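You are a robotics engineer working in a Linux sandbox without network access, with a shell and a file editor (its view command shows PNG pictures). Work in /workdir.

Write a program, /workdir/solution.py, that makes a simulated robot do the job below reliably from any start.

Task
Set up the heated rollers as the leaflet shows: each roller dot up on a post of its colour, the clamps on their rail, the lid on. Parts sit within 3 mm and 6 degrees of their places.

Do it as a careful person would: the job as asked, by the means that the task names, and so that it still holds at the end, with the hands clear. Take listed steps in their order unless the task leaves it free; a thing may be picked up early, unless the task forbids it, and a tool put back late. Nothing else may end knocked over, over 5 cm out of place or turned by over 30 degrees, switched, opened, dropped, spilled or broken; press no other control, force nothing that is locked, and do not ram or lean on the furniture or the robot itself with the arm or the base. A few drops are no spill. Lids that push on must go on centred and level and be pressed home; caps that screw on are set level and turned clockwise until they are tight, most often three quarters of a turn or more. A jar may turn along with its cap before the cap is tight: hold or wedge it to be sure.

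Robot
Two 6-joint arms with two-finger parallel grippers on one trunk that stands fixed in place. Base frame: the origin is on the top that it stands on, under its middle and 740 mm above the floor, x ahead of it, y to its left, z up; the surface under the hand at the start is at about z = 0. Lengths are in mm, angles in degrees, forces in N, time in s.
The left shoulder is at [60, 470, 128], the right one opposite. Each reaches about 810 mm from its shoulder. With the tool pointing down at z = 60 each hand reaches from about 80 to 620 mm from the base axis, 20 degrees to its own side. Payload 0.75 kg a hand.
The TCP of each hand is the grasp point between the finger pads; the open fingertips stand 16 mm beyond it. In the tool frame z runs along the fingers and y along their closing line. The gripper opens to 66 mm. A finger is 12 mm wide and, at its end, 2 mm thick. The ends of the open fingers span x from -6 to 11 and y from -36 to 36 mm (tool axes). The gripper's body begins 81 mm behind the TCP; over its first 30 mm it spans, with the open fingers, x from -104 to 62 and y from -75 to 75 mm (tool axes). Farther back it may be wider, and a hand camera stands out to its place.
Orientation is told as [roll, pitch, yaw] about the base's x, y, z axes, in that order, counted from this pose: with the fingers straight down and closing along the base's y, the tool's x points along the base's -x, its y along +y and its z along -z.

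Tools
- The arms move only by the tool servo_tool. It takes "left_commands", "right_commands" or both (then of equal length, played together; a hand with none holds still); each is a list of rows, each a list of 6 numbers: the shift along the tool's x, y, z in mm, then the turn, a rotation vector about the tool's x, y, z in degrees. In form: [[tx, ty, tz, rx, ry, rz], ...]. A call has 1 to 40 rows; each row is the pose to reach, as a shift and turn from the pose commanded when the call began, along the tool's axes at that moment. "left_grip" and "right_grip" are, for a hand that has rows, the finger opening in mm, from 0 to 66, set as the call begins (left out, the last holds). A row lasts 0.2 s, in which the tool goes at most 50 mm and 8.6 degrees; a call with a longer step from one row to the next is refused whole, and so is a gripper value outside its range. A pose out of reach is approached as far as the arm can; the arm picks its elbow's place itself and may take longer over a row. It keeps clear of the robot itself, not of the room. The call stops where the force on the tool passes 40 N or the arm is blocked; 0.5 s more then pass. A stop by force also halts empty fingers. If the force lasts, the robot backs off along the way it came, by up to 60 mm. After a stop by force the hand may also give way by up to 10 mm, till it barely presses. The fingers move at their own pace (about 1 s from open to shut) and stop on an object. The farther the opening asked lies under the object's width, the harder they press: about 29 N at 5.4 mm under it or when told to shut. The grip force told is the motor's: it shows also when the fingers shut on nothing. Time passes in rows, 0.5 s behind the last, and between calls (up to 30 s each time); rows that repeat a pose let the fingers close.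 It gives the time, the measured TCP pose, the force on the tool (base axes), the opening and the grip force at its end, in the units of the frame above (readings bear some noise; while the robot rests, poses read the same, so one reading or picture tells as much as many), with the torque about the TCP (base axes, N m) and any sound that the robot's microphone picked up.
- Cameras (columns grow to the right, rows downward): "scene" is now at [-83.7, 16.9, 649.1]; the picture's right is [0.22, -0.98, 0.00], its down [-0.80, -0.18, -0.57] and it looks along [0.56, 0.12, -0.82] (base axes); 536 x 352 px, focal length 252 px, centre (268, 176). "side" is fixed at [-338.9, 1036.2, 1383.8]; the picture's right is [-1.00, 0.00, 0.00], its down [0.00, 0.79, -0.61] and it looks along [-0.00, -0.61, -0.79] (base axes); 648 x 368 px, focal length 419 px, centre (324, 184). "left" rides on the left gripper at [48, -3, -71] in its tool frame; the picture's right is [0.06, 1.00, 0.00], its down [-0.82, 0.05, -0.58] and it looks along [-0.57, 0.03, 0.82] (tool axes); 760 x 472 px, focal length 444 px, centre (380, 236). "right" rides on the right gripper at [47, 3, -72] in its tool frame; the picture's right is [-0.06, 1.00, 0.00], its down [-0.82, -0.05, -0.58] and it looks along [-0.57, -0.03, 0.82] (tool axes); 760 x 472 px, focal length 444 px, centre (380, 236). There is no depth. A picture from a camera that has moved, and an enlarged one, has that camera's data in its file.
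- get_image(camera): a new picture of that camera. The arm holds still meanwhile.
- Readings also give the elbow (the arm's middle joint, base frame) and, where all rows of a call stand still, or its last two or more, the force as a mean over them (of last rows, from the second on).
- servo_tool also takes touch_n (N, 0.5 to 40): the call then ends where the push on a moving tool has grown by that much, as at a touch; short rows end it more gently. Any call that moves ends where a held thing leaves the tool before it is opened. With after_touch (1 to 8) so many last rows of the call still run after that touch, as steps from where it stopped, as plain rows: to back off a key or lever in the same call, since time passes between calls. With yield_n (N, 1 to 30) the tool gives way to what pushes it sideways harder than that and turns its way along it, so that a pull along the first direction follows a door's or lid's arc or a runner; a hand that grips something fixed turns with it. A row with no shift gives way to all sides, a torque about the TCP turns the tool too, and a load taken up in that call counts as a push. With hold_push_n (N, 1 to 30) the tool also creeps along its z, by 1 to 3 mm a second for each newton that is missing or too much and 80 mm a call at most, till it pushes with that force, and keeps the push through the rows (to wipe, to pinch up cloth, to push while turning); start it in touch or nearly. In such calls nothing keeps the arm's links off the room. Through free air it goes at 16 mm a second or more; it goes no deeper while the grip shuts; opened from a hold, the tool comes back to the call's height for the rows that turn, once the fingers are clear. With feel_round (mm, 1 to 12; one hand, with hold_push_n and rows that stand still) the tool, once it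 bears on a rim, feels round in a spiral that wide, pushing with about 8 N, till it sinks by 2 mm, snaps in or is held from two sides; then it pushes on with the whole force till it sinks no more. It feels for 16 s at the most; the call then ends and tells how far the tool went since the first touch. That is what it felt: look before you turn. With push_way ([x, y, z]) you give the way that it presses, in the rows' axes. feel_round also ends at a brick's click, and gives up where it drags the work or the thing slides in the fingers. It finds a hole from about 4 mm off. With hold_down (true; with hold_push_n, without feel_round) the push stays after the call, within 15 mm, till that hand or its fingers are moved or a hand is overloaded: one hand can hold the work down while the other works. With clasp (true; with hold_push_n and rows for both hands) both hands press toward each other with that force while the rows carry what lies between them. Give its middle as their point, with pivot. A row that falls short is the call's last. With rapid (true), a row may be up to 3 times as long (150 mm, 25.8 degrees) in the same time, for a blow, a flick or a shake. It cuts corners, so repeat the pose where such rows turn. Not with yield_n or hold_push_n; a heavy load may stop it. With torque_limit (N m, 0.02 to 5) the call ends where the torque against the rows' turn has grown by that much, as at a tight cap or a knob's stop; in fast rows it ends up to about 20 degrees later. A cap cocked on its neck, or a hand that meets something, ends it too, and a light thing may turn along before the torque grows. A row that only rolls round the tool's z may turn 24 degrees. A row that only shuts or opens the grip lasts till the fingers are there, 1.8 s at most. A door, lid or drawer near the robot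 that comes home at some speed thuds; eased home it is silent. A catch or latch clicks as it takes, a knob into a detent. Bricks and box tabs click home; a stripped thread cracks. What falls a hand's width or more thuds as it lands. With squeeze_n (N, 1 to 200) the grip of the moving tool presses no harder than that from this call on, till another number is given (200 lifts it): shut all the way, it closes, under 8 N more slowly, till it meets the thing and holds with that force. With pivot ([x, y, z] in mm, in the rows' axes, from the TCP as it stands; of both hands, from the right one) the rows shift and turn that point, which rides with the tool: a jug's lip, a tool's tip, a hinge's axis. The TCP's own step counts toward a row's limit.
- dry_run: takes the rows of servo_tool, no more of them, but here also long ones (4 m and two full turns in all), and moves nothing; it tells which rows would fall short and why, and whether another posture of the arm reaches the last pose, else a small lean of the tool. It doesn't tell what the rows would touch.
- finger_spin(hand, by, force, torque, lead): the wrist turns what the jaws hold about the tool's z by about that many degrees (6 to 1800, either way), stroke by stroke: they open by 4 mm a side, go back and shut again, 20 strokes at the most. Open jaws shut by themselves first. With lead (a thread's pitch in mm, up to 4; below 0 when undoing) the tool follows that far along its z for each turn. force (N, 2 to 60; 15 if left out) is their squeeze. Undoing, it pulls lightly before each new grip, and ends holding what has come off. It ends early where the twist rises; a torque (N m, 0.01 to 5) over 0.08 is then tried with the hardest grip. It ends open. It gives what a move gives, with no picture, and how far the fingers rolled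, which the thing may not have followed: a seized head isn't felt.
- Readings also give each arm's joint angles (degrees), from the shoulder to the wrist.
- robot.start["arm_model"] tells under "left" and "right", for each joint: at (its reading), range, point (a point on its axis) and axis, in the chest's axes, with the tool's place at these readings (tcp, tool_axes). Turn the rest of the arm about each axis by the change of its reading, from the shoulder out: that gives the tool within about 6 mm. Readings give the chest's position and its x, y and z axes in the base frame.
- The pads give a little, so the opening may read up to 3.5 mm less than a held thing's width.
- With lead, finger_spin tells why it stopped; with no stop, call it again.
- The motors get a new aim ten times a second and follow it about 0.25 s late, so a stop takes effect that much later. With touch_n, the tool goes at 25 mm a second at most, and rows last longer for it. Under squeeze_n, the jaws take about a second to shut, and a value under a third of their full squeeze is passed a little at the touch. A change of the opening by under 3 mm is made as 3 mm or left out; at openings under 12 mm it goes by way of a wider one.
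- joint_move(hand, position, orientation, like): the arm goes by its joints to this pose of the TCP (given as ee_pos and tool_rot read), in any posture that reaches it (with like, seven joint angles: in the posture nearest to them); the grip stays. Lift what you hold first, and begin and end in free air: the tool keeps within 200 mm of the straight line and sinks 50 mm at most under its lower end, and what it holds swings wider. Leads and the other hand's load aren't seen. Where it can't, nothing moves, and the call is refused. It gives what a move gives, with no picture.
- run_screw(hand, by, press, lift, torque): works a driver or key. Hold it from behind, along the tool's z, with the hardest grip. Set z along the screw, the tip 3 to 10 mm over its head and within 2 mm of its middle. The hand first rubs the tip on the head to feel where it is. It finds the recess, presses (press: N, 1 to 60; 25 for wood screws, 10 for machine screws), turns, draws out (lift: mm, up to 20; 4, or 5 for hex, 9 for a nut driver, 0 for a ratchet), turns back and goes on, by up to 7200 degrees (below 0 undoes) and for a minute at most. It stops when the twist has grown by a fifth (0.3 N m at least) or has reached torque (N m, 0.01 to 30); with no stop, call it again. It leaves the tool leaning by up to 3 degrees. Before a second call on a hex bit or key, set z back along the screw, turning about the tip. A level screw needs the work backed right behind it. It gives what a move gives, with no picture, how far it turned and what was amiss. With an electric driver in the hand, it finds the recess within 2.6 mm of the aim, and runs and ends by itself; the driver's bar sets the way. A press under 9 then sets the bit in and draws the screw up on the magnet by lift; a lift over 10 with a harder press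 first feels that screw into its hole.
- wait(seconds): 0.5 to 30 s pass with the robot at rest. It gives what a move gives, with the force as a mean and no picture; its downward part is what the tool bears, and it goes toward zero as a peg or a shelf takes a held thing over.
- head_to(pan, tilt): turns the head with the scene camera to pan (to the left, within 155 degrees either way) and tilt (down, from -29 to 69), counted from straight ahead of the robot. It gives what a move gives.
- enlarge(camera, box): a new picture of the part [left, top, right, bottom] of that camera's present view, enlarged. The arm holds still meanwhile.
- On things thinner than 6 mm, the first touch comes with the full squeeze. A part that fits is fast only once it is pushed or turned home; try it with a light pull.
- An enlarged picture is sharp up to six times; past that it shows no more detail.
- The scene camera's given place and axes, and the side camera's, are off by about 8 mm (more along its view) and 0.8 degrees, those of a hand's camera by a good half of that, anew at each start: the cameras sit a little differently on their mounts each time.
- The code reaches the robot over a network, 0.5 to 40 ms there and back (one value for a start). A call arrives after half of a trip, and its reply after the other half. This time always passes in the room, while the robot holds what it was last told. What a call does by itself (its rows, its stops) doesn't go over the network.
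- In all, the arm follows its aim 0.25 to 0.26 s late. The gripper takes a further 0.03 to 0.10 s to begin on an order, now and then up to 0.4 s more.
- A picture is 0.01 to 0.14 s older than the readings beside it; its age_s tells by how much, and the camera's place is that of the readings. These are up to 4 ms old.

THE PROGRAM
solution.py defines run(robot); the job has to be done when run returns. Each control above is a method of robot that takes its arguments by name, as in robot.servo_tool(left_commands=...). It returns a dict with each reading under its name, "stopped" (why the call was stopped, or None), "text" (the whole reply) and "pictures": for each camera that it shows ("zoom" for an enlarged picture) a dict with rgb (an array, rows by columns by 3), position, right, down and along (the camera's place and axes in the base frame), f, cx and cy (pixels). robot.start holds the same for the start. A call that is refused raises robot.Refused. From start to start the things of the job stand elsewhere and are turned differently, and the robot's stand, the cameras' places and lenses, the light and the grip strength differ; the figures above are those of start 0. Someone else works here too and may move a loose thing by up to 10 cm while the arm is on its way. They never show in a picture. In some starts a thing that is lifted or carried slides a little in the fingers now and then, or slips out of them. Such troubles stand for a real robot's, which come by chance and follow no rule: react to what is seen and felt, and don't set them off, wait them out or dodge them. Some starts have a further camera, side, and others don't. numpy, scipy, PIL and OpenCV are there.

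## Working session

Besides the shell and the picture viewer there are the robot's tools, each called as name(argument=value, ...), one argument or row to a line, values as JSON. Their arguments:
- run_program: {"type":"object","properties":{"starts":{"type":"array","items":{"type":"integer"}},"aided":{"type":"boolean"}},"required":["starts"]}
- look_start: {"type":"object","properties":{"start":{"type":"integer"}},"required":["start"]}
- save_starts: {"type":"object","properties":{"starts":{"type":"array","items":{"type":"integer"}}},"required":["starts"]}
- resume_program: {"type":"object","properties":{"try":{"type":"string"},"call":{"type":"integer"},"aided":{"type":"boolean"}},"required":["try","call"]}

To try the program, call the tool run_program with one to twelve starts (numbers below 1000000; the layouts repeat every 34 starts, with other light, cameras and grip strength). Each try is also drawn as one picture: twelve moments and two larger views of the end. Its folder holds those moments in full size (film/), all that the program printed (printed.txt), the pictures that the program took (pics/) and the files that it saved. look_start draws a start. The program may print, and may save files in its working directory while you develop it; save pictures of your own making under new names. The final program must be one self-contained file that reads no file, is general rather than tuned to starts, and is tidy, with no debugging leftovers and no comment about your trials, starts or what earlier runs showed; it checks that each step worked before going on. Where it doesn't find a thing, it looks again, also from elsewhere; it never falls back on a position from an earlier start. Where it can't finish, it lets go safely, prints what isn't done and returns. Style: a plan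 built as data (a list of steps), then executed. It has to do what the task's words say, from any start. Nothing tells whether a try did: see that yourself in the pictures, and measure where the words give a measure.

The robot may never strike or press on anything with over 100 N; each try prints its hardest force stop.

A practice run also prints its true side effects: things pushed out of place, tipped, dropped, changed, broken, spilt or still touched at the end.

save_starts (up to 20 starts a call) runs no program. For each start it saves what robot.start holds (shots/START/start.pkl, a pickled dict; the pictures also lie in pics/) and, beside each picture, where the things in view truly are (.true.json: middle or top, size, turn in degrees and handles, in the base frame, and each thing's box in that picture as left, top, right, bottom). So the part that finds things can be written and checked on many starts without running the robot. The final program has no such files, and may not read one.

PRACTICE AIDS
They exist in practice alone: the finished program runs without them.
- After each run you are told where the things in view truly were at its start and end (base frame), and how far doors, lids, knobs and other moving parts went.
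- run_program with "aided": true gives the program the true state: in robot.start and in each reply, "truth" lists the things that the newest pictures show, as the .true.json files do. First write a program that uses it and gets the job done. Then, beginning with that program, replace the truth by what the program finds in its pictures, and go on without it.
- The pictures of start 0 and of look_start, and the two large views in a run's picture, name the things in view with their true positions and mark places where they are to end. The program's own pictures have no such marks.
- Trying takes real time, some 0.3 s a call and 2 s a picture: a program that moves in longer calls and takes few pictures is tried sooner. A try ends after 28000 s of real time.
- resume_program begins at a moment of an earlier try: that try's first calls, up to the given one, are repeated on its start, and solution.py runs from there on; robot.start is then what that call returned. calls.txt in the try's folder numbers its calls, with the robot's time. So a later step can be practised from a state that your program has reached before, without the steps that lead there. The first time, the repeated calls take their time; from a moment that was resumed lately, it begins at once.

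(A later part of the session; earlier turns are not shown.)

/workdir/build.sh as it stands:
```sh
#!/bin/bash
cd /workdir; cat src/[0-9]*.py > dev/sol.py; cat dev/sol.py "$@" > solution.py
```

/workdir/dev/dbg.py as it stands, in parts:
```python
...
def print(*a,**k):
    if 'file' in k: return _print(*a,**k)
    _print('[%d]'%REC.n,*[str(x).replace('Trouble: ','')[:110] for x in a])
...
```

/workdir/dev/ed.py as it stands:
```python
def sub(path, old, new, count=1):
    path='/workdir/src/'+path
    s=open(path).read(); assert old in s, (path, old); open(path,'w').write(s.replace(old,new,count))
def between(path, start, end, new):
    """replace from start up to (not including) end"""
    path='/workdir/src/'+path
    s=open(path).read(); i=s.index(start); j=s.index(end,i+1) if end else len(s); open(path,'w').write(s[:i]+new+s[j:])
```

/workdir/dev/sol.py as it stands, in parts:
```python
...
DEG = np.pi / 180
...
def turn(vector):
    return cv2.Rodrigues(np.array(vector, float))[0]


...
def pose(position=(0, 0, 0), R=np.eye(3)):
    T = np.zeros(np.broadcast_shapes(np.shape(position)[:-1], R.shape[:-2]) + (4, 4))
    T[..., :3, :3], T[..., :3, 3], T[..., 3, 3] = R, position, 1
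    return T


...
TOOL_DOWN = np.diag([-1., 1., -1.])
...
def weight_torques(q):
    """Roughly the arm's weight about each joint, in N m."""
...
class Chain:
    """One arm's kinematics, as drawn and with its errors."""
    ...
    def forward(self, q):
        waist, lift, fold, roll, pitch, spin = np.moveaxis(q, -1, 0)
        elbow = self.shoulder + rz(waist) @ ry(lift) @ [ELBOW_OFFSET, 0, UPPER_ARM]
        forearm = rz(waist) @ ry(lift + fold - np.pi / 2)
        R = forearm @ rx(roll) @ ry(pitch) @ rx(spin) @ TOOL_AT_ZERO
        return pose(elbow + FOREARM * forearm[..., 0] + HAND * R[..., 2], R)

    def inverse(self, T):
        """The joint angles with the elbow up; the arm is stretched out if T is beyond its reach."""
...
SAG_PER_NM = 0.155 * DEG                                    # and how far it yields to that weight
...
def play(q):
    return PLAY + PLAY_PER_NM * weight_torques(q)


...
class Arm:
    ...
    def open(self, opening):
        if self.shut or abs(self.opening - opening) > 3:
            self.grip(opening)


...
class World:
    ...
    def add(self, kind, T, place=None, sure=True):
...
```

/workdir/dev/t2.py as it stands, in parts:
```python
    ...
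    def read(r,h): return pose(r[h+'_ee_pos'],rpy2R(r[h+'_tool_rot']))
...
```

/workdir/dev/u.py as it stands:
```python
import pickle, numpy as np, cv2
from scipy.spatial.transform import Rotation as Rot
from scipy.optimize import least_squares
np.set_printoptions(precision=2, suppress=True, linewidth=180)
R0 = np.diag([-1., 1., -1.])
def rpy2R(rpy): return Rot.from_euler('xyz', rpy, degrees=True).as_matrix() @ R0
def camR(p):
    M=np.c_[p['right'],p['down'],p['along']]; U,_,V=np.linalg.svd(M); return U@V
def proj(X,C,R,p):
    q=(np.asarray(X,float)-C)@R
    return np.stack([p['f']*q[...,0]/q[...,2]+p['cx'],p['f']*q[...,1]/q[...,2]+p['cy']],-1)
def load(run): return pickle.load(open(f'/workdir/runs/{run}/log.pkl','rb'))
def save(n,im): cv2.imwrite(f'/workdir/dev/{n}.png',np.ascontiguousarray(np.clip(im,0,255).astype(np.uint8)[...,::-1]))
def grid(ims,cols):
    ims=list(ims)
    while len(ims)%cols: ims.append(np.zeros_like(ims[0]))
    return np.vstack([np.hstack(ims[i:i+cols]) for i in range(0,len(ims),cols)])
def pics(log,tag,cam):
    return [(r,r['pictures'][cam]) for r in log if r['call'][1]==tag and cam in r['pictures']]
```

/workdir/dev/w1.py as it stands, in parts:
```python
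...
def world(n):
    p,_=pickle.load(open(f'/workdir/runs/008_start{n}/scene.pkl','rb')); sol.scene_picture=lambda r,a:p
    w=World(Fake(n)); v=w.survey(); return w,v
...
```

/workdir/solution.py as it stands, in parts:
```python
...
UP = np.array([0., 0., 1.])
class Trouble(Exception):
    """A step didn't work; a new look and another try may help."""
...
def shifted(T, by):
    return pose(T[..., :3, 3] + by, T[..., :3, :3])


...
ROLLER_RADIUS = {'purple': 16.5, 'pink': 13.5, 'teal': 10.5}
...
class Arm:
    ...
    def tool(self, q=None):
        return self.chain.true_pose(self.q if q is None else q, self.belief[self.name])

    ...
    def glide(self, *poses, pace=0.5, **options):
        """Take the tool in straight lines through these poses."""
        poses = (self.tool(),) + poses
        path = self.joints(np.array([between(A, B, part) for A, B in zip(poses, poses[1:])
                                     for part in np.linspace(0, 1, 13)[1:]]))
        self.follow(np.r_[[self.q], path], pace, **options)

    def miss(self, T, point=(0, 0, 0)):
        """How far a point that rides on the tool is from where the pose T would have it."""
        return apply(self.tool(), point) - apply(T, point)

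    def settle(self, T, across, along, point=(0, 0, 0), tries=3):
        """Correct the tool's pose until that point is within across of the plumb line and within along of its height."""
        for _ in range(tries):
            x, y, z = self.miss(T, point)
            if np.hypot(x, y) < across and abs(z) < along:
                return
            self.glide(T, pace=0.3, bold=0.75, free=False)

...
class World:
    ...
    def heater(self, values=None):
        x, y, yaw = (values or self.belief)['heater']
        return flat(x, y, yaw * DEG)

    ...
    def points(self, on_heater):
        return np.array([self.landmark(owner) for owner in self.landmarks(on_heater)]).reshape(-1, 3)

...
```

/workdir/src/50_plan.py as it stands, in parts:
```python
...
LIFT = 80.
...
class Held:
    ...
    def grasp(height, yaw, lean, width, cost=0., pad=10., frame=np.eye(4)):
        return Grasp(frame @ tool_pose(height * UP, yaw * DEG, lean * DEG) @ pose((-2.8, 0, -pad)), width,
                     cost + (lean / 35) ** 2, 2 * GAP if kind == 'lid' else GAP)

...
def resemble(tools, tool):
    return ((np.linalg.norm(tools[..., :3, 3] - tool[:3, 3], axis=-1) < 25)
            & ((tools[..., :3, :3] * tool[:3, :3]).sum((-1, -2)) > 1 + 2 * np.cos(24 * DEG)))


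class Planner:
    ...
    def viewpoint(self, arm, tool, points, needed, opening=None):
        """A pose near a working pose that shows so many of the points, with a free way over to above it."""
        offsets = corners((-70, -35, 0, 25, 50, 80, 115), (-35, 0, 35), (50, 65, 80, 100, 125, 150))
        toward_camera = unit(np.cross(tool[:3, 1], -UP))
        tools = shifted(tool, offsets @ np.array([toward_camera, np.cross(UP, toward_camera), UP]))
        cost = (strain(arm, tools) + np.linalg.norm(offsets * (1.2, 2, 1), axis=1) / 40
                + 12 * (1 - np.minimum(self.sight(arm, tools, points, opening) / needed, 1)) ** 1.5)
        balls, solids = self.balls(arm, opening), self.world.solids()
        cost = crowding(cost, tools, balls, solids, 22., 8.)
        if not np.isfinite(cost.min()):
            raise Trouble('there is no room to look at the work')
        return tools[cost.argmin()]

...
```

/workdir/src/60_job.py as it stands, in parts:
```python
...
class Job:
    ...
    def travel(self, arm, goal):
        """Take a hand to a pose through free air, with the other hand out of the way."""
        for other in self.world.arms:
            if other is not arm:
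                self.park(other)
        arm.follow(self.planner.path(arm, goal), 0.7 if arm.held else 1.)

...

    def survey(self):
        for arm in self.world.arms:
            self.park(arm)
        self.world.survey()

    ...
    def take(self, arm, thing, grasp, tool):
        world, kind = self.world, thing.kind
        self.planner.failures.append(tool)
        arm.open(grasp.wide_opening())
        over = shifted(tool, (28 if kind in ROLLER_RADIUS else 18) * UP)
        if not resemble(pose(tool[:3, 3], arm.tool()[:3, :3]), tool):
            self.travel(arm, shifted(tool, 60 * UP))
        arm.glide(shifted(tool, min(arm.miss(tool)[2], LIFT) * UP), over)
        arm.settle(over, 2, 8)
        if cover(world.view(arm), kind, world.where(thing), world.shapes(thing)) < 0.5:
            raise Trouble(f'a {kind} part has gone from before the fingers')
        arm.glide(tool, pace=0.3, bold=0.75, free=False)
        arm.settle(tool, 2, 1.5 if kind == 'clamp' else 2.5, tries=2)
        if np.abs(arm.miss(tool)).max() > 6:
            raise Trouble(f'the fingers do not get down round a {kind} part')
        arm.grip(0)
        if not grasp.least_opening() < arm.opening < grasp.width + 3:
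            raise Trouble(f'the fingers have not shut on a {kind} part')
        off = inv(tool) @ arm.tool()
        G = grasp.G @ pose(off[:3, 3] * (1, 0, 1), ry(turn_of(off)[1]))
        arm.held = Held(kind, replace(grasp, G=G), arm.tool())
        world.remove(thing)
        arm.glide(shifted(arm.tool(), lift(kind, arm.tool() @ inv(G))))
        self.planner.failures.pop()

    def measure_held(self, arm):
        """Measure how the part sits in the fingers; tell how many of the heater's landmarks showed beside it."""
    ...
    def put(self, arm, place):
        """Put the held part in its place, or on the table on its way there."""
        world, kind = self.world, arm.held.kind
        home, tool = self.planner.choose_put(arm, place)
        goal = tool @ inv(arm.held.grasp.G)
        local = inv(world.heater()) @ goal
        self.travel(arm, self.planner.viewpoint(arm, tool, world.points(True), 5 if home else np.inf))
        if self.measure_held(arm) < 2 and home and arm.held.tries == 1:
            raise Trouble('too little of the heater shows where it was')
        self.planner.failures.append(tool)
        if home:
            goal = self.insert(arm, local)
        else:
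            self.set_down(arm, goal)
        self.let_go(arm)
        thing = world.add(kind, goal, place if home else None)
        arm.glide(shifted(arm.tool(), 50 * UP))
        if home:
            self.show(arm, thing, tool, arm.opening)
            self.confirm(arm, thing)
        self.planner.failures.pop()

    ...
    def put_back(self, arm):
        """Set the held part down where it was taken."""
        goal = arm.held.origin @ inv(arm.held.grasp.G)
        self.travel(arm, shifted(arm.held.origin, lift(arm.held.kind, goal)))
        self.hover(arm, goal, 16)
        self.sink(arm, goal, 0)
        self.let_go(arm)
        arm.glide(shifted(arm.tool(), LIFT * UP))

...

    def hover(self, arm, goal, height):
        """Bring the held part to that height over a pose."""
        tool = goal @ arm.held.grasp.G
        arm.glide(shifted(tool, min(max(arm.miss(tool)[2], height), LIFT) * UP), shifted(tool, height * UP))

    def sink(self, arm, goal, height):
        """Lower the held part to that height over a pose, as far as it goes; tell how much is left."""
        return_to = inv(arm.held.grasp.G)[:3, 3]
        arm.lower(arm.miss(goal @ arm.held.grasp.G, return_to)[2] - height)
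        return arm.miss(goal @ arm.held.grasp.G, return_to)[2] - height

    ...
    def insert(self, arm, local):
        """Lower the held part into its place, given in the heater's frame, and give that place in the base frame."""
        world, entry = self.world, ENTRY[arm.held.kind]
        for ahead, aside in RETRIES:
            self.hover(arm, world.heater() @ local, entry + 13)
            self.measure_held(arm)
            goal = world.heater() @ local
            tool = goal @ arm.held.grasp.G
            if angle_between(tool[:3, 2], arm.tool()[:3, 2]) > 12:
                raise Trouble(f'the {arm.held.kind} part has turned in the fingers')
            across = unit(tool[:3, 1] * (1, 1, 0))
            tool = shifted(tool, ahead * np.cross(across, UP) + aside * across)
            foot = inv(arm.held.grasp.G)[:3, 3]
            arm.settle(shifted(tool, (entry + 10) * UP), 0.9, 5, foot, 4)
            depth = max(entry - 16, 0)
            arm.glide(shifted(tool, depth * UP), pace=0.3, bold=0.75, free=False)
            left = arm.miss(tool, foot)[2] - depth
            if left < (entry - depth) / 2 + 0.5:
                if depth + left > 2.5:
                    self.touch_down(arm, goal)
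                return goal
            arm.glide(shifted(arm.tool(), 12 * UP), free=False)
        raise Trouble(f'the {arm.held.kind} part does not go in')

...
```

```bash
cd /workdir && show(){ awk -v a=$2 -v b=$3 '{n=substr($1,2)+0; if(n>=a&&n<=b) print}' runs/$1/trace.txt | grep -v "cover" | cut -c1-140; }; show 020_start0 55 84; echo; show 020_start3 316 346
```

```text
[55 80s]    glide r z142 miss [-2.   0.5 -0.6] rot [0.2 0.3 0.3] F [ 0.5  0.4 -3.4]
[55 80s]  PUT ('purple', -53.0, 43.0) home [287.6  85.7 107.8] lean 20
[56 86s]   travel r [231.9  18.5 172.8] lean 20 q [71. 19. 77. -1. 65. -3.] miss [-1.  -0.6  0.2]
[57 86s]   look r marks 5 found 4 heater 4 res 0.1/0.2 jit [-0.1  0.  -0.  -0.   0.  -0.1] H [331.8 138.7  88.9]
[57 86s]   fit purple agree 251 d [-0.1 -0.   0.4] [-0.2 -0.1 -0.1] at [231.7  18.3 144.3]
[58 88s]    glide r z166 miss [ 1.  -1.6  0.2] rot [-0.   0.3  0. ] F [-1.9 -2.2 -0.4]
[59 88s]   look r marks 3 found 2 heater 2 res 0.1/0.1 jit [-0.  -0.1 -0.  -0.   0.  -0. ] H [331.8 138.7  88.9]
[59 88s]   fit purple agree 250 d [-0.1  0.   0.1] [ 0.  -0.1 -0. ] at [288.9  84.3 137.6]
[60 89s]    glide r z163 miss [2.1 0.3 0.5] rot [-0.   0.3 -0.2] F [-3.1 -8.7 -2.6]
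[61 90s]    glide r z163 miss [0.8 3.  0.7] rot [ 0.5 -0.   0. ] F [2.1 4.  1.7]
[62 92s]    glide r z163 miss [ 0.7  1.1 -5.9] rot [-0.3 -0.1 -0.1] F [3.7 8.2 0.3]
[63 93s]    glide r z163 miss [-1.   1.6  4.2] rot [ 0.3  0.2 -0.1] F [ 0.   0.9 -2.4]
[64 94s]    glide r z137 miss [-0.8  2.5 16.4] rot [ 1.6 -0.5  0.5] F [3.1 6.7 4.6]
[65 95s]    glide r z166 miss [ 1.5  0.9 -0.5] rot [-0.2  0.   0.1] F [-2.6 -7.6 -3. ]
[66 96s]    glide r z166 miss [2.  1.4 0.1] rot [-0.2 -0.  -0.2] F [-2.7 -8.6 -3.9]
[67 96s]   look r marks 3 found 2 heater 2 res 0.1/0.1 jit [ 0. -0.  0. -0. -0. -0.] H [331.8 138.7  88.9]
[67 96s]   fit purple agree 244 d [-0. -0.  0.] [ 0.1  0.1 -0.1] at [290.1  87.4 137.4]
[68 98s]    glide r z163 miss [  0.4   2.8 -10.2] rot [-0.3  0.4 -0. ] F [4.3 8.7 1. ]
[69 99s]    glide r z163 miss [-0.9  0.8 -0.6] rot [0.2 0.4 0. ] F [3.8 6.1 0. ]
[70 100s]    glide r z163 miss [-0.5 -0.1  1.1] rot [0.4 0.  0. ] F [4.4 8.9 0.9]
[71 102s]    glide r z137 miss [ 3.2  6.2 15.5] rot [ 2.4 -1.4  0.2] F [ 2.1  3.7 12.3]
[72 103s]    glide r z165 miss [ 1.1  2.8 -1.7] rot [-0.3  0.2  0.1] F [-3.8 -9.4 -3.5]
[73 104s]    glide r z166 miss [-1.7  5.5 -0.1] rot [ 0.9 -0.  -0. ] F [ 1.6  0.9 -2.6]
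[74 104s]   look r marks 3 found 2 heater 2 res 0.1/0.1 jit [-0.1  0.   0.   0.   0.   0.1] H [331.8 138.7  88.9]
[74 104s]   fit purple agree 249 d [-0.1  0.1  0.3] [1.1 5.2 0.1] at [285.3  90.5 137.8]
[75 106s]    glide r z162 miss [-1.   4.   4.3] rot [0.8 0.2 0.3] F [2.3 8.2 0.2]
[76 107s]    glide r z162 miss [-0.9  0.7  1.6] rot [0.2 0.1 0.2] F [2.5 8.  1.2]
[77 108s]    glide r z162 miss [ 0.6 -0.9 -1.1] rot [-0.1  0.2  0.1] F [2.5 8.1 1.2]
[78 109s]    glide r z162 miss [4.1 2.4 7.6] rot [ 1.  -0.7 -0.5] F [ 0.7  0.6 -2.3]
[79 111s]    glide r z136 miss [ 1.7  6.6 15.8] rot [ 2.6 -0.5  0.2] F [ 3.   3.3 12.9]
[80 112s]    glide r z164 miss [-0.2  0.2 -2.4] rot [-0.   0.2  0.1] F [-0.5 -1.7 -2.4]
[81 113s]    glide r z165 miss [0.8 1.5 2.5] rot [ 0.1 -0.1  0.2] F [ 1.1  0.1 -3.3]
[82 113s]   look r marks 3 found 2 heater 2 res 0.1/0.1 jit [-0.1 -0.1 -0.  -0.   0.  -0. ] H [331.8 138.7  88.9]
[82 113s]   fit purple agree 241 d [-0.1  0.   0.3] [-0.   3.4  0.1] at [288.5  86.8 140.5]
[83 114s]    glide r z162 miss [-1.7  3.8  2.5] rot [1.  0.6 0.4] F [ 3.1  6.9 -0.1]
[84 116s]    glide r z162 miss [0.1 0.8 1.7] rot [ 0.3 -0.1  0.1] F [3.3 7.3 0.4]

[316 458s]    glide r z128 miss [-1.1  0.4  0.2] rot [ 0.1  0.1 -0.2] F [-0.5 -0.2 -1.9]
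[316 458s]  PUT ('clamp', 109.0, -46.5) home [437.6 -79.9  95.4] lean 10
[317 462s]   travel r [437.6 -79.9 195.4] lean 10 q [ 43.  36.  43.   6.  94. -42.] miss [ 0.9 -0.2 -0.6]
[318 462s]   look r marks 5 found 4 heater 4 res 0.0/0.0 jit [-0.  0.  0.  0.  0.  0.] H [330.7 -28.9  -2.5]
[318 462s]   fit clamp agree 132 d [-1.5 -0.1  3.2] [0.3 0.7 0.2] at [438.1 -82.  170. ]
[319 464s]    glide r z123 miss [ 1.1 -0.1  0.1] rot [-0.2 -0.2  0.4] F [0.  0.  1.2]
[320 464s]   look r marks 1 found 1 heater 1 res 0.0/0.0 jit [ 0.1  0.   0.   0.  -0.  -0. ] H [330.7 -28.9  -2.5]
[320 464s]   fit clamp agree 133 d [-0.4 -0.3  0.9] [ 0.2 -0.1 -0.3] at [438.6 -80.5  99.3]
[321 465s]    glide r z119 miss [ 1.5 -0.5 -0.2] rot [-0.1  0.1 -0. ] F [0. 0. 2.]
[322 466s]    glide r z119 miss [ 0.5 -1.1 -4.2] rot [-0.4  0.1 -0.2] F [2.9 2.9 0.7]
[323 467s]    glide r z119 miss [-0.8 -0.5 -4.1] rot [-0.5  0.2 -0. ] F [-0.4  0.8 -2. ]
[324 468s]    glide r z119 miss [-0.1  0.4 -0.6] rot [-0.1 -0.1  0. ] F [ 1.3  0.3 -2.4]
[325 470s]    glide r z93 miss [ 4.7  1.2 14.6] rot [ 1.6 -1.1 -0.4] F [ 0.9  0.  14.9]
[326 471s]    glide r z120 miss [ 1.2 -0.5 -1.9] rot [-0.3 -0.1 -0.3] F [-0.6 -0.1 -1.9]
[327 472s]    glide r z122 miss [ 1.7 -2.2 -2.2] rot [-0.4  0.  -0.3] F [-5.  -4.1 -1.1]
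[328 472s]   look r marks 1 found 1 heater 1 res 0.0/0.0 jit [ 0.  0.  0.  0.  0. -0.] H [330.7 -28.9  -2.5]
[328 472s]   fit clamp agree 131 d [-0.2 -0.   0.3] [ 0.2 -2.5  0. ] at [439.  -81.7  95.8]
[329 474s]    glide r z119 miss [ 0.5 -0.9 -0.5] rot [ 0.1 -0.  -0. ] F [-4.1 -4.6 -1.7]
[330 475s]    glide r z119 miss [ 0.3  0.6 -0.7] rot [ 0.1 -0.  -0. ] F [-4.  -3.7  0.1]
[331 476s]    glide r z93 miss [ 2.   2.4 16.1] rot [ 1.  -1.4 -0. ] F [ 1.1 -1.3 16.1]
[332 478s]    glide r z121 miss [ 0.2 -0.6 -0.7] rot [-0.4  0.1 -0. ] F [-0.4 -1.8 -1.6]
[333 479s]    glide r z122 miss [ 0.4 -1.5 -1.8] rot [-0.4  0.   0. ] F [-5.2 -4.5 -1.1]
[334 479s]   look r marks 1 found 1 heater 1 res 0.0/0.0 jit [-0.1  0.1  0.1  0.   0.   0. ] H [330.7 -28.9  -2.5]
[334 479s]   fit clamp agree 129 d [ 0.1 -0.1 -0.1] [ 0.2 -0.1 -0. ] at [437.7 -81.4  96.1]
[335 480s]    glide r z119 miss [ 1.8 -1.5 -0.1] rot [-0.1  0.2 -0.1] F [-3.6 -4.4 -1. ]
[336 481s]    glide r z119 miss [ 1.6  0.4 -0.5] rot [-0.  -0.3 -0.3] F [4.  2.9 0.3]
[337 482s]    glide r z119 miss [-0.2 -0.4 -2. ] rot [-0.4  0.1 -0.1] F [ 2.9  2.6 -0.5]
[338 484s]    glide r z93 miss [-0.3  0.5 16.2] rot [ 0.9 -0.5  0.1] F [-4.1 -3.9 18.6]
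[339 485s]    glide r z121 miss [ 1.4 -0.4 -1. ] rot [-0.3 -0.1 -0. ] F [-0.6 -1.2 -1.2]
[340 486s]    glide r z122 miss [ 0.6 -0.2 -2.5] rot [-0.5 -0.   0.2] F [-4.8 -5.3 -1.9]
[341 486s]   look r marks 1 found 1 heater 1 res 0.0/0.0 jit [ 0. -0. -0. -0. -0.  0.] H [330.7 -28.9  -2.5]
[341 486s]   fit clamp agree 129 d [-0.  0.  0.] [-0.1 -0.2  0. ] at [437.9 -80.5  95.7]
[342 488s]    glide r z119 miss [ 2.   0.4 -0.5] rot [-0.1  0.1 -0.2] F [2.7 3.6 2. ]
[343 489s]    glide r z119 miss [ 0.5 -1.  -6.6] rot [-0.4  0.3 -0.1] F [5.7 4.8 0.5]
[344 490s]    glide r z119 miss [ 1.4 -0.3  1. ] rot [-0.1  0.1  0. ] F [ 0.5  0.7 -2.2]
[345 491s]    glide r z119 miss [1.6 0.9 3.9] rot [ 0.4 -0.2 -0.1] F [ 4.5  3.7 -0.5]
[346 492s]    glide r z93 miss [ 1.3  0.2 -1.4] rot [-0.1 -0.2 -0.3] F [ 1.2  1.1 10.4]
```

```bash
cd /workdir/dev && cat > p1.py <<'E'
from v import *
np.set_printoptions(precision=2)
def data(name,side):
    log=pickle.load(open(f'/workdir/runs/{name}/log.pkl','rb'))[0]
    n=name.split('start')[1]; st=pickle.load(open(f'/workdir/shots/{n}/start.pkl','rb'))
    ch=Chain(np.add(st['chest position'],st['arm_model'][side]['point'][1]))
    def rd(r): return ch.inverse(pose(r[side+'_ee_pos'],Rotation.from_euler('xyz',r[side+'_tool_rot'],degrees=True).as_matrix()@TOOL_DOWN))
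    q=rd(st); C=ch.forward(q-SAG_PER_NM*weight_torques(q)); out=[]
    for i,(nm,k,r) in enumerate(log):
        if nm=='servo_tool' and side+'_commands' in k:
            rows=np.array(k[side+'_commands']); P=np.array([C]+[C@pose(x[:3],turn(x[3:]*DEG)) for x in rows]); Q=ch.inverse(P); C=P[-1]
            q1=rd(r); out.append(dict(n=i+1,q0=q,q=q1,Q=Q,F=np.array(r[side+'_force']),M=np.array(r[side+'_torque']),grip=side+'_grip' in k)); q=q1
    return out,ch
if __name__=='__main__':
  for s in (0,3,4,9,13,18):
    for side in ('right','left'):
        D,ch=data(f'020_start{s}',side); line=''
        for j in range(6):
            A=[];b=[]
            for d in D:
                Q=d['Q'][:,j]
                if len(Q)<8 or abs(Q[-1]-Q[-2])>1e-5: continue
                st=np.diff(Q[-7:-1])
                if not((st>0).all() or (st<0).all()) or abs(st.sum())<2.5*DEG: continue
                sg=np.sign(st.sum()); tau=weight_torques(d['q'])[j]
                A.append([sg*play(d['q'])[j]/DEG,1]+([-SAG_PER_NM*tau/DEG] if j in(1,2) else [])); b.append((Q[-1]-d['q'][j])/DEG)
            if len(b)<6: line+=' | -'; continue
            A=np.array(A);b=np.array(b); x=np.linalg.lstsq(A,b,rcond=None)[0]
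            line+=' | k%.2f o%.2f%s r%.2f'%(x[0],x[1],' s%.2f'%x[2] if len(x)>2 else '',(A@x-b).std())
        print(s,side[0],len(D),line)
E
python p1.py
```

```text
0 r 248  | k1.22 o0.03 r0.19 | k1.18 o-0.35 s0.68 r0.19 | k1.30 o0.43 s1.97 r0.25 | k3.71 o-0.13 r0.28 | k1.17 o0.01 r0.19 | k0.95 o0.21 r0.28
0 l 195  | k1.19 o0.07 r0.17 | k1.24 o0.00 s1.18 r0.21 | k1.03 o0.05 s0.85 r0.33 | k2.67 o0.02 r0.12 | k0.88 o-0.10 r0.21 | k1.05 o0.04 r0.16
3 r 304  | k1.16 o0.05 r0.14 | k1.18 o-0.05 s1.04 r0.15 | k1.03 o-0.02 s1.17 r0.20 | k3.67 o-0.09 r0.16 | k0.96 o0.04 r0.21 | k1.25 o0.08 r0.19
3 l 30  | k0.98 o0.03 r0.07 | k1.26 o-0.05 s1.04 r0.18 | k1.45 o-0.05 s1.34 r0.39 | k4.38 o0.02 r0.32 | k1.49 o0.07 r0.20 | k1.01 o0.03 r0.19
4 r 230  | k0.82 o-0.08 r0.17 | k1.14 o0.09 s1.16 r0.19 | k1.09 o-1.22 s-1.06 r0.30 | k4.07 o0.07 r0.19 | k1.09 o-0.04 r0.28 | k1.23 o-0.10 r0.26
4 l 168  | k0.68 o0.07 r0.16 | k1.05 o-0.00 s1.06 r0.18 | k0.85 o-0.55 s0.22 r0.34 | k3.98 o-0.06 r0.26 | k0.86 o0.01 r0.28 | k1.42 o-0.07 r0.22
9 r 252  | k1.21 o-0.00 r0.11 | k1.20 o0.08 s1.10 r0.14 | k0.97 o0.48 s2.20 r0.18 | k5.08 o0.03 r0.24 | k1.00 o-0.03 r0.19 | k1.16 o0.05 r0.18
9 l 91  | k0.89 o0.08 r0.12 | k1.18 o0.14 s1.29 r0.09 | k0.98 o1.24 s3.57 r0.18 | k4.63 o-0.08 r0.19 | k0.82 o0.03 r0.18 | k1.29 o0.03 r0.16
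13 r 264  | k0.88 o0.01 r0.14 | k1.09 o0.00 s1.12 r0.12 | k1.03 o0.71 s2.51 r0.23 | k4.57 o0.02 r0.17 | k0.89 o0.04 r0.22 | k1.60 o0.01 r0.18
13 l 33  | k0.82 o-0.02 r0.09 | k1.26 o-0.08 s1.00 r0.25 | k1.16 o4.20 s9.27 r0.35 | k3.30 o0.26 r0.34 | k1.80 o0.00 r0.21 | k0.54 o-0.11 r0.13
18 r 314  | k0.83 o-0.03 r0.25 | k1.14 o-0.08 s0.89 r0.25 | k1.11 o0.19 s1.73 r0.33 | k3.25 o0.01 r0.17 | k1.23 o0.05 r0.31 | k0.88 o0.03 r0.39
18 l 59  | k0.79 o-0.13 r0.16 | k1.13 o0.10 s1.37 r0.19 | k0.94 o0.84 s2.54 r0.27 | k6.75 o0.01 r0.18 | k1.73 o-0.05 r0.21 | k1.52 o-0.14 r0.23
```

```bash
cd /workdir/dev && cat > x1.py <<'E'
from ed import *
sub('60_job.py','''        over = shifted(tool, (28 if kind in ROLLER_RADIUS else 18) * UP)
        if not resemble(pose(tool[:3, 3], arm.tool()[:3, :3]), tool):
            self.travel(arm, shifted(tool, 60 * UP))
        arm.glide(shifted(tool, min(arm.miss(tool)[2], LIFT) * UP), over)
        arm.settle(over, 2, 8)
''','''        height = 28 if kind in ROLLER_RADIUS else 18
        self.hover(arm, tool, height)
        arm.settle(shifted(tool, height * UP), 2, 8)
''')
between('60_job.py','    def hover(self','    def sink(','')
sub('60_job.py','''    def survey(self):''','''    def hover(self, arm, tool, height):
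        """Bring a hand that is nearby down from above to that height over a pose."""
        path = self.planner.path(arm, shifted(tool, np.clip(arm.miss(tool)[2], max(height, 50), LIFT) * UP))
        arm.glide(*arm.tool(path[4::4]), shifted(tool, height * UP))

    def survey(self):''')
sub('60_job.py','''        self.hover(arm, goal, 16)
        self.sink(arm, goal, 0)''','''        self.hover(arm, arm.held.origin, 16)
        self.sink(arm, goal, 0)''')
sub('60_job.py','''        self.hover(arm, goal, 16)
        self.touch_down''','''        self.hover(arm, goal @ arm.held.grasp.G, 16)
        self.touch_down''')
sub('60_job.py','self.hover(arm, world.heater() @ local, entry + 13)','self.hover(arm, world.heater() @ local @ arm.held.grasp.G, entry + 13)')
sub('60_job.py','''        if self.measure_held(arm) < 2 and home and arm.held.tries == 1:
            raise Trouble('too little of the heater shows where it was')''','''        if not self.measure_held(arm) and home and arm.held.tries == 1:
            raise Trouble('the heater does not show where it was')''')
sub('50_plan.py','so many of the points, with a free way over to above it.','so many of the points.')
E
python x1.py; cd ..; ./build.sh dev/dbg.py; python -c "import ast;ast.parse(open('solution.py').read())"; grep -n "def hover" -A5 src/60_job.py
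```

```text
44:    def hover(self, arm, tool, height):
45-        """Bring a hand that is nearby down from above to that height over a pose."""
46-        path = self.planner.path(arm, shifted(tool, np.clip(arm.miss(tool)[2], max(height, 50), LIFT) * UP))
47-        arm.glide(*arm.tool(path[4::4]), shifted(tool, height * UP))
48-
49-    def survey(self):
```

run_program(
  starts=[1,2,5,6,7,8,10,11],
)

```text
start 1: the program ran to its end; ended at 855 s after 600 calls; force stops 0; side effects: none; picture: runs/021_start1/film.png
truly, at the start (base frame, mm): roller heater middle [285.0, 93.0, 47.0], turned -21.0 degrees; large purple hair roller middle [281.0, -185.0, 35.0], turned 90.0 degrees; large purple hair roller middle [397.0, -235.0, 35.0], turned 90.0 degrees; large purple hair roller middle [339.0, -285.0, 35.0], turned 90.0 degrees; large purple hair roller middle [455.0, -335.0, 35.0], turned 90.0 degrees; medium pink hair roller middle [455.0, -185.0, 35.0], turned 90.0 degrees; medium pink hair roller middle [339.0, -235.0, 35.0], turned 90.0 degrees; medium pink hair roller middle [397.0, -285.0, 35.0], turned 90.0 degrees; medium pink hair roller middle [121.0, -345.0, 31.0], turned -145.0 degrees; small teal hair roller middle [339.0, -185.0, 35.0], turned 90.0 degrees; small teal hair roller middle [455.0, -235.0, 35.0], turned 90.0 degrees; small teal hair roller middle [267.0, -229.0, 35.0], turned 85.0 degrees; small teal hair roller middle [397.0, -335.0, 35.0], turned 90.0 degrees; small teal hair roller middle [397.0, -185.0, 35.0], turned 90.0 degrees; yellow roller clamp middle [74.0, -248.0, 19.0], turned 66.0 degrees; yellow roller clamp middle [339.0, -383.0, 23.0], turned -15.0 degrees
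truly, at the end (base frame, mm): roller heater middle [285.0, 94.0, 47.0], turned -21.0 degrees; large purple hair roller middle [252.0, 154.0, 79.0], turned 97.0 degrees; large purple hair roller middle [302.0, 135.0, 79.0], turned -65.0 degrees; large purple hair roller middle [351.0, 115.0, 79.0], turned 100.0 degrees; large purple hair roller middle [203.0, 173.0, 79.0], turned -170.0 degrees; medium pink hair roller middle [188.0, 134.0, 79.0], turned 158.0 degrees; medium pink hair roller middle [237.0, 115.0, 79.0], turned 110.0 degrees; medium pink hair roller middle [286.0, 96.0, 79.0], turned 130.0 degrees; medium pink hair roller middle [336.0, 76.0, 79.0], turned 72.0 degrees; small teal hair roller middle [169.0, 98.0, 79.0], turned 127.0 degrees; small teal hair roller middle [208.0, 82.0, 79.0], turned 147.0 degrees; small teal hair roller middle [286.0, 53.0, 79.0], turned 107.0 degrees; small teal hair roller middle [325.0, 37.0, 79.0], turned 145.0 degrees; small teal hair roller middle [247.0, 68.0, 79.0], turned 110.0 degrees; yellow roller clamp middle [405.0, 97.0, 67.0], turned -21.0 degrees; yellow roller clamp middle [371.0, 11.0, 67.0], turned 159.0 degrees
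[348] the clamp part does not go in
[406] the clamp part does not go in
[600] The rollers, the clamps and the lid are in place.
[600] calls 600 sim 855 real 928

start 2: the program ran to its end; ended at 1036 s after 649 calls; force stops 0; side effects: none; picture: runs/021_start2/film.png
truly, at the start (base frame, mm): roller heater middle [328.0, 108.0, 47.0], turned -81.0 degrees; large purple hair roller middle [281.0, -185.0, 35.0], turned 90.0 degrees; large purple hair roller middle [397.0, -235.0, 35.0], turned 90.0 degrees; large purple hair roller middle [339.0, -285.0, 35.0], turned 90.0 degrees; large purple hair roller middle [455.0, -335.0, 35.0], turned 90.0 degrees; medium pink hair roller middle [455.0, -185.0, 35.0], turned 90.0 degrees; medium pink hair roller middle [339.0, -235.0, 35.0], turned 90.0 degrees; medium pink hair roller middle [397.0, -285.0, 35.0], turned 90.0 degrees; medium pink hair roller middle [114.0, -209.0, 31.0], turned -132.0 degrees; small teal hair roller middle [339.0, -185.0, 35.0], turned 90.0 degrees; small teal hair roller middle [455.0, -235.0, 35.0], turned 90.0 degrees; small teal hair roller middle [182.0, -413.0, 31.0], turned -147.0 degrees; small teal hair roller middle [397.0, -335.0, 35.0], turned 90.0 degrees; small teal hair roller middle [397.0, -185.0, 35.0], turned 90.0 degrees; yellow roller clamp middle [196.0, -246.0, 19.0], turned 106.0 degrees; yellow roller clamp middle [339.0, -383.0, 23.0], turned -15.0 degrees
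truly, at the end (base frame, mm): roller heater middle [345.0, 160.0, 47.0], turned -80.0 degrees; large purple hair roller middle [370.0, 271.0, 79.0], turned 121.0 degrees; large purple hair roller middle [388.0, 167.0, 79.0], turned 158.0 degrees; large purple hair roller middle [379.0, 219.0, 79.0], turned 155.0 degrees; large purple hair roller middle [397.0, 115.0, 79.0], turned 54.0 degrees; medium pink hair roller middle [355.0, 107.0, 79.0], turned -175.0 degrees; medium pink hair roller middle [346.0, 159.0, 79.0], turned 173.0 degrees; medium pink hair roller middle [338.0, 212.0, 79.0], turned -165.0 degrees; medium pink hair roller middle [328.0, 264.0, 79.0], turned -31.0 degrees; small teal hair roller middle [296.0, 220.0, 79.0], turned 144.0 degrees; small teal hair roller middle [309.0, 138.0, 79.0], turned 105.0 degrees; small teal hair roller middle [317.0, 97.0, 79.0], turned 43.0 degrees; small teal hair roller middle [303.0, 179.0, 79.0], turned 162.0 degrees; small teal hair roller middle [288.0, 262.0, 79.0], turned 158.0 degrees; yellow roller clamp middle [317.0, 45.0, 67.0], turned -80.0 degrees; yellow roller clamp middle [348.0, 50.0, 67.0], turned 99.0 degrees
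[31] a purple part has slipped out of the fingers
[55] the heater does not show where it was
[311] the pink part does not go down
[649] The rollers, the clamps and the lid are in place.
[649] calls 649 sim 1036 real 1083

start 5: the program ran to its end; ended at 845 s after 520 calls; force stops 0; side effects: none; picture: runs/021_start5/film.png
truly, at the start (base frame, mm): roller heater middle [308.0, 109.0, 47.0], turned 19.0 degrees; large purple hair roller middle [281.0, -185.0, 35.0], turned 90.0 degrees; large purple hair roller middle [397.0, -235.0, 35.0], turned 90.0 degrees; large purple hair roller middle [339.0, -285.0, 35.0], turned 90.0 degrees; large purple hair roller middle [455.0, -335.0, 35.0], turned 90.0 degrees; medium pink hair roller middle [455.0, -185.0, 35.0], turned 90.0 degrees; medium pink hair roller middle [339.0, -235.0, 35.0], turned 90.0 degrees; medium pink hair roller middle [397.0, -285.0, 35.0], turned 90.0 degrees; medium pink hair roller middle [276.0, -250.0, 35.0], turned 22.0 degrees; small teal hair roller middle [339.0, -185.0, 35.0], turned 90.0 degrees; small teal hair roller middle [455.0, -235.0, 35.0], turned 90.0 degrees; small teal hair roller middle [277.0, -389.0, 35.0], turned -70.0 degrees; small teal hair roller middle [397.0, -335.0, 35.0], turned 90.0 degrees; small teal hair roller middle [397.0, -185.0, 35.0], turned 90.0 degrees; yellow roller clamp middle [196.0, -385.0, 19.0], turned 164.0 degrees; yellow roller clamp middle [339.0, -383.0, 23.0], turned -15.0 degrees
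truly, at the end (base frame, mm): roller heater middle [308.0, 109.0, 47.0], turned 19.0 degrees; large purple hair roller middle [294.0, 151.0, 79.0], turned 93.0 degrees; large purple hair roller middle [344.0, 168.0, 79.0], turned 168.0 degrees; large purple hair roller middle [244.0, 134.0, 79.0], turned 122.0 degrees; large purple hair roller middle [194.0, 116.0, 79.0], turned 153.0 degrees; medium pink hair roller middle [308.0, 111.0, 79.0], turned 168.0 degrees; medium pink hair roller middle [257.0, 94.0, 79.0], turned 108.0 degrees; medium pink hair roller middle [357.0, 128.0, 79.0], turned 154.0 degrees; medium pink hair roller middle [207.0, 77.0, 79.0], turned 56.0 degrees; small teal hair roller middle [256.0, 51.0, 79.0], turned 93.0 degrees; small teal hair roller middle [216.0, 38.0, 79.0], turned 125.0 degrees; small teal hair roller middle [295.0, 65.0, 79.0], turned -35.0 degrees; small teal hair roller middle [374.0, 91.0, 79.0], turned 123.0 degrees; small teal hair roller middle [335.0, 78.0, 79.0], turned 98.0 degrees; yellow roller clamp middle [396.0, 187.0, 67.0], turned -161.0 degrees; yellow roller clamp middle [427.0, 100.0, 67.0], turned 19.0 degrees
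[462] a clamp part has gone from before the fingers
[520] The rollers, the clamps and the lid are in place.
[520] calls 520 sim 845 real 863

start 6: the program ran to its end; ended at 698 s after 500 calls; force stops 0; side effects: none; picture: runs/021_start6/film.png
truly, at the start (base frame, mm): roller heater middle [318.0, -9.0, 47.0], turned 175.0 degrees; large purple hair roller middle [281.0, -185.0, 35.0], turned 90.0 degrees; large purple hair roller middle [397.0, -235.0, 35.0], turned 90.0 degrees; large purple hair roller middle [339.0, -285.0, 35.0], turned 90.0 degrees; large purple hair roller middle [455.0, -335.0, 35.0], turned 90.0 degrees; medium pink hair roller middle [455.0, -185.0, 35.0], turned 90.0 degrees; medium pink hair roller middle [339.0, -235.0, 35.0], turned 90.0 degrees; medium pink hair roller middle [397.0, -285.0, 35.0], turned 90.0 degrees; medium pink hair roller middle [183.0, -249.0, 31.0], turned -159.0 degrees; small teal hair roller middle [339.0, -185.0, 35.0], turned 90.0 degrees; small teal hair roller middle [455.0, -235.0, 35.0], turned 90.0 degrees; small teal hair roller middle [278.0, -248.0, 35.0], turned 31.0 degrees; small teal hair roller middle [397.0, -335.0, 35.0], turned 90.0 degrees; small teal hair roller middle [397.0, -185.0, 35.0], turned 90.0 degrees; yellow roller clamp middle [203.0, -364.0, 19.0], turned -83.0 degrees; yellow roller clamp middle [339.0, -383.0, 23.0], turned -15.0 degrees
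truly, at the end (base frame, mm): roller heater middle [318.0, -9.0, 47.0], turned 175.0 degrees; large purple hair roller middle [367.0, -57.0, 79.0], turned 77.0 degrees; large purple hair roller middle [314.0, -53.0, 79.0], turned 85.0 degrees; large purple hair roller middle [420.0, -61.0, 79.0], turned 116.0 degrees; large purple hair roller middle [262.0, -49.0, 79.0], turned 118.0 degrees; medium pink hair roller middle [318.0, -11.0, 79.0], turned 116.0 degrees; medium pink hair roller middle [370.0, -16.0, 79.0], turned 99.0 degrees; medium pink hair roller middle [423.0, -19.0, 79.0], turned 131.0 degrees; medium pink hair roller middle [265.0, -7.0, 79.0], turned -104.0 degrees; small teal hair roller middle [389.0, 23.0, 79.0], turned 100.0 degrees; small teal hair roller middle [430.0, 20.0, 79.0], turned 131.0 degrees; small teal hair roller middle [348.0, 27.0, 79.0], turned 27.0 degrees; small teal hair roller middle [264.0, 34.0, 79.0], turned 145.0 degrees; small teal hair roller middle [305.0, 30.0, 79.0], turned 124.0 degrees; yellow roller clamp middle [207.0, -15.0, 67.0], turned 175.0 degrees; yellow roller clamp middle [213.0, 47.0, 67.0], turned -5.0 degrees
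[383] the clamp part has turned in the fingers
[403] the clamp part has turned in the fingers
[500] The rollers, the clamps and the lid are in place.
[500] calls 500 sim 698 real 729

start 7: the program ran to its end; ended at 1129 s after 739 calls; force stops 0; side effects: none; picture: runs/021_start7/film.png
truly, at the start (base frame, mm): roller heater middle [354.0, 116.0, 47.0], turned 36.0 degrees; large purple hair roller middle [282.0, -181.0, 35.0], turned 90.0 degrees; large purple hair roller middle [397.0, -231.0, 35.0], turned 90.0 degrees; large purple hair roller middle [339.0, -281.0, 35.0], turned 90.0 degrees; large purple hair roller middle [455.0, -331.0, 35.0], turned 90.0 degrees; medium pink hair roller middle [456.0, -181.0, 35.0], turned 90.0 degrees; medium pink hair roller middle [339.0, -231.0, 35.0], turned 90.0 degrees; medium pink hair roller middle [397.0, -281.0, 35.0], turned 90.0 degrees; medium pink hair roller middle [192.0, -280.0, 31.0], turned 124.0 degrees; small teal hair roller middle [340.0, -181.0, 35.0], turned 90.0 degrees; small teal hair roller middle [455.0, -231.0, 35.0], turned 90.0 degrees; small teal hair roller middle [201.0, -224.0, 31.0], turned -137.0 degrees; small teal hair roller middle [397.0, -331.0, 35.0], turned 90.0 degrees; small teal hair roller middle [398.0, -181.0, 35.0], turned 90.0 degrees; yellow roller clamp middle [251.0, -253.0, 21.0], turned -4.0 degrees; yellow roller clamp middle [339.0, -379.0, 23.0], turned -15.0 degrees
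truly, at the end (base frame, mm): roller heater middle [354.0, 117.0, 47.0], turned 36.0 degrees; large purple hair roller middle [286.0, 122.0, 79.0], turned -105.0 degrees; large purple hair roller middle [329.0, 152.0, 79.0], turned 109.0 degrees; large purple hair roller middle [372.0, 184.0, 79.0], turned 155.0 degrees; large purple hair roller middle [242.0, 90.0, 79.0], turned 155.0 degrees; medium pink hair roller middle [353.0, 118.0, 79.0], turned 139.0 degrees; medium pink hair roller middle [267.0, 56.0, 79.0], turned 126.0 degrees; medium pink hair roller middle [310.0, 88.0, 79.0], turned 131.0 degrees; medium pink hair roller middle [396.0, 150.0, 79.0], turned -170.0 degrees; small teal hair roller middle [355.0, 71.0, 79.0], turned 81.0 degrees; small teal hair roller middle [321.0, 46.0, 79.0], turned 134.0 degrees; small teal hair roller middle [389.0, 95.0, 79.0], turned 34.0 degrees; small teal hair roller middle [423.0, 120.0, 79.0], turned 159.0 degrees; small teal hair roller middle [287.0, 22.0, 79.0], turned 123.0 degrees; yellow roller clamp middle [471.0, 143.0, 67.0], turned 36.0 degrees; yellow roller clamp middle [452.0, 168.0, 67.0], turned 36.0 degrees
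[68] the purple part does not go down
[90] the purple part does not go down
[590] a clamp part has gone from before the fingers
[645] a lid part has gone from before the fingers
[659] a lid part has gone from before the fingers
[673] a lid part has gone from before the fingers
[690] a lid part has gone from before the fingers
[705] a lid part has gone from before the fingers
[720] a lid part has gone from before the fingers
[736] a lid part has gone from before the fingers
[739] Not in place: lid.
[739] calls 739 sim 1129 real 1121

start 8: the program ran to its end; ended at 731 s after 494 calls; force stops 0; side effects: none; picture: runs/021_start8/film.png
truly, at the start (base frame, mm): roller heater middle [288.0, 38.0, 47.0], turned -147.0 degrees; large purple hair roller middle [281.0, -185.0, 35.0], turned 90.0 degrees; large purple hair roller middle [397.0, -235.0, 35.0], turned 90.0 degrees; large purple hair roller middle [339.0, -285.0, 35.0], turned 90.0 degrees; large purple hair roller middle [455.0, -335.0, 35.0], turned 90.0 degrees; medium pink hair roller middle [455.0, -185.0, 35.0], turned 90.0 degrees; medium pink hair roller middle [339.0, -235.0, 35.0], turned 90.0 degrees; medium pink hair roller middle [397.0, -285.0, 35.0], turned 90.0 degrees; medium pink hair roller middle [194.0, -397.0, 31.0], turned 164.0 degrees; small teal hair roller middle [339.0, -185.0, 35.0], turned 90.0 degrees; small teal hair roller middle [455.0, -235.0, 35.0], turned 90.0 degrees; small teal hair roller middle [230.0, -201.0, 31.0], turned 62.0 degrees; small teal hair roller middle [397.0, -335.0, 35.0], turned 90.0 degrees; small teal hair roller middle [397.0, -185.0, 35.0], turned 90.0 degrees; yellow roller clamp middle [141.0, -309.0, 19.0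], turned 151.0 degrees; yellow roller clamp middle [339.0, -383.0, 23.0], turned -15.0 degrees
truly, at the end (base frame, mm): roller heater middle [288.0, 38.0, 47.0], turned -147.0 degrees; large purple hair roller middle [312.0, 1.0, 79.0], turned 106.0 degrees; large purple hair roller middle [268.0, -28.0, 79.0], turned 107.0 degrees; large purple hair roller middle [356.0, 31.0, 79.0], turned 124.0 degrees; large purple hair roller middle [401.0, 59.0, 79.0], turned 128.0 degrees; medium pink hair roller middle [245.0, 7.0, 79.0], turned 124.0 degrees; medium pink hair roller middle [333.0, 66.0, 79.0], turned 136.0 degrees; medium pink hair roller middle [290.0, 36.0, 79.0], turned 153.0 degrees; medium pink hair roller middle [378.0, 95.0, 79.0], turned -31.0 degrees; small teal hair roller middle [289.0, 84.0, 79.0], turned 103.0 degrees; small teal hair roller middle [325.0, 107.0, 79.0], turned 154.0 degrees; small teal hair roller middle [359.0, 130.0, 79.0], turned 112.0 degrees; small teal hair roller middle [255.0, 61.0, 79.0], turned 108.0 degrees; small teal hair roller middle [220.0, 39.0, 79.0], turned 137.0 degrees; yellow roller clamp middle [222.0, -61.0, 67.0], turned -146.0 degrees; yellow roller clamp middle [172.0, 18.0, 67.0], turned 33.0 degrees
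[117] the pink part does not go down
[454] the lid does not go down into its seat
[494] The rollers, the clamps and the lid are in place.
[494] calls 494 sim 731 real 829

start 10: the program ran to its end; ended at 818 s after 540 calls; force stops 0; side effects: none; picture: runs/021_start10/film.png
truly, at the start (base frame, mm): roller heater middle [318.0, 55.0, 47.0], turned 30.0 degrees; large purple hair roller middle [281.0, -185.0, 35.0], turned 90.0 degrees; large purple hair roller middle [397.0, -235.0, 35.0], turned 90.0 degrees; large purple hair roller middle [339.0, -285.0, 35.0], turned 90.0 degrees; large purple hair roller middle [455.0, -335.0, 35.0], turned 90.0 degrees; medium pink hair roller middle [455.0, -185.0, 35.0], turned 90.0 degrees; medium pink hair roller middle [339.0, -235.0, 35.0], turned 90.0 degrees; medium pink hair roller middle [397.0, -285.0, 35.0], turned 90.0 degrees; medium pink hair roller middle [191.0, -383.0, 31.0], turned -82.0 degrees; small teal hair roller middle [339.0, -185.0, 35.0], turned 90.0 degrees; small teal hair roller middle [455.0, -235.0, 35.0], turned 90.0 degrees; small teal hair roller middle [282.0, -240.0, 35.0], turned -67.0 degrees; small teal hair roller middle [397.0, -335.0, 35.0], turned 90.0 degrees; small teal hair roller middle [397.0, -185.0, 35.0], turned 90.0 degrees; yellow roller clamp middle [201.0, -232.0, 19.0], turned -122.0 degrees; yellow roller clamp middle [339.0, -383.0, 23.0], turned -15.0 degrees
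truly, at the end (base frame, mm): roller heater middle [318.0, 55.0, 47.0], turned 30.0 degrees; large purple hair roller middle [250.0, 66.0, 79.0], turned 105.0 degrees; large purple hair roller middle [342.0, 120.0, 79.0], turned -73.0 degrees; large purple hair roller middle [205.0, 40.0, 79.0], turned 136.0 degrees; large purple hair roller middle [295.0, 93.0, 79.0], turned 124.0 degrees; medium pink hair roller middle [317.0, 57.0, 79.0], turned 123.0 degrees; medium pink hair roller middle [271.0, 30.0, 79.0], turned 119.0 degrees; medium pink hair roller middle [226.0, 3.0, 79.0], turned 152.0 degrees; medium pink hair roller middle [363.0, 83.0, 79.0], turned 144.0 degrees; small teal hair roller middle [279.0, -12.0, 79.0], turned 105.0 degrees; small teal hair roller middle [315.0, 9.0, 79.0], turned 131.0 degrees; small teal hair roller middle [350.0, 30.0, 79.0], turned -66.0 degrees; small teal hair roller middle [386.0, 51.0, 79.0], turned 85.0 degrees; small teal hair roller middle [243.0, -33.0, 79.0], turned 119.0 degrees; yellow roller clamp middle [389.0, 151.0, 67.0], turned -150.0 degrees; yellow roller clamp middle [435.0, 70.0, 67.0], turned 30.0 degrees
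[442] the clamp part has turned in the fingers
[540] The rollers, the clamps and the lid are in place.
[540] calls 540 sim 818 real 852

start 11: the program ran to its end; ended at 617 s after 428 calls; force stops 0; side effects: none; picture: runs/021_start11/film.png
truly, at the start (base frame, mm): roller heater middle [283.0, 36.0, 47.0], turned -175.0 degrees; large purple hair roller middle [281.0, -185.0, 35.0], turned 90.0 degrees; large purple hair roller middle [397.0, -235.0, 35.0], turned 90.0 degrees; large purple hair roller middle [339.0, -285.0, 35.0], turned 90.0 degrees; large purple hair roller middle [455.0, -335.0, 35.0], turned 90.0 degrees; medium pink hair roller middle [455.0, -185.0, 35.0], turned 90.0 degrees; medium pink hair roller middle [339.0, -235.0, 35.0], turned 90.0 degrees; medium pink hair roller middle [397.0, -285.0, 35.0], turned 90.0 degrees; medium pink hair roller middle [209.0, -368.0, 31.0], turned -175.0 degrees; small teal hair roller middle [339.0, -185.0, 35.0], turned 90.0 degrees; small teal hair roller middle [455.0, -235.0, 35.0], turned 90.0 degrees; small teal hair roller middle [139.0, -214.0, 31.0], turned 156.0 degrees; small teal hair roller middle [397.0, -335.0, 35.0], turned 90.0 degrees; small teal hair roller middle [397.0, -185.0, 35.0], turned 90.0 degrees; yellow roller clamp middle [207.0, -278.0, 19.0], turned 145.0 degrees; yellow roller clamp middle [339.0, -383.0, 23.0], turned -15.0 degrees
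truly, at the end (base frame, mm): roller heater middle [283.0, 36.0, 47.0], turned -175.0 degrees; large purple hair roller middle [340.0, -3.0, 79.0], turned 96.0 degrees; large purple hair roller middle [287.0, -8.0, 79.0], turned 107.0 degrees; large purple hair roller middle [392.0, 1.0, 79.0], turned 110.0 degrees; large purple hair roller middle [233.0, -13.0, 79.0], turned 85.0 degrees; medium pink hair roller middle [336.0, 38.0, 79.0], turned 124.0 degrees; medium pink hair roller middle [389.0, 43.0, 79.0], turned 108.0 degrees; medium pink hair roller middle [283.0, 34.0, 79.0], turned 126.0 degrees; medium pink hair roller middle [230.0, 29.0, 79.0], turned -172.0 degrees; small teal hair roller middle [264.0, 73.0, 79.0], turned 138.0 degrees; small teal hair roller middle [389.0, 84.0, 79.0], turned 125.0 degrees; small teal hair roller middle [222.0, 69.0, 79.0], turned 86.0 degrees; small teal hair roller middle [306.0, 76.0, 79.0], turned 110.0 degrees; small teal hair roller middle [348.0, 80.0, 79.0], turned 95.0 degrees; yellow roller clamp middle [176.0, 12.0, 67.0], turned -174.0 degrees; yellow roller clamp middle [170.0, 72.0, 67.0], turned 5.0 degrees
[428] The rollers, the clamps and the lid are in place.
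[428] calls 428 sim 617 real 659
```

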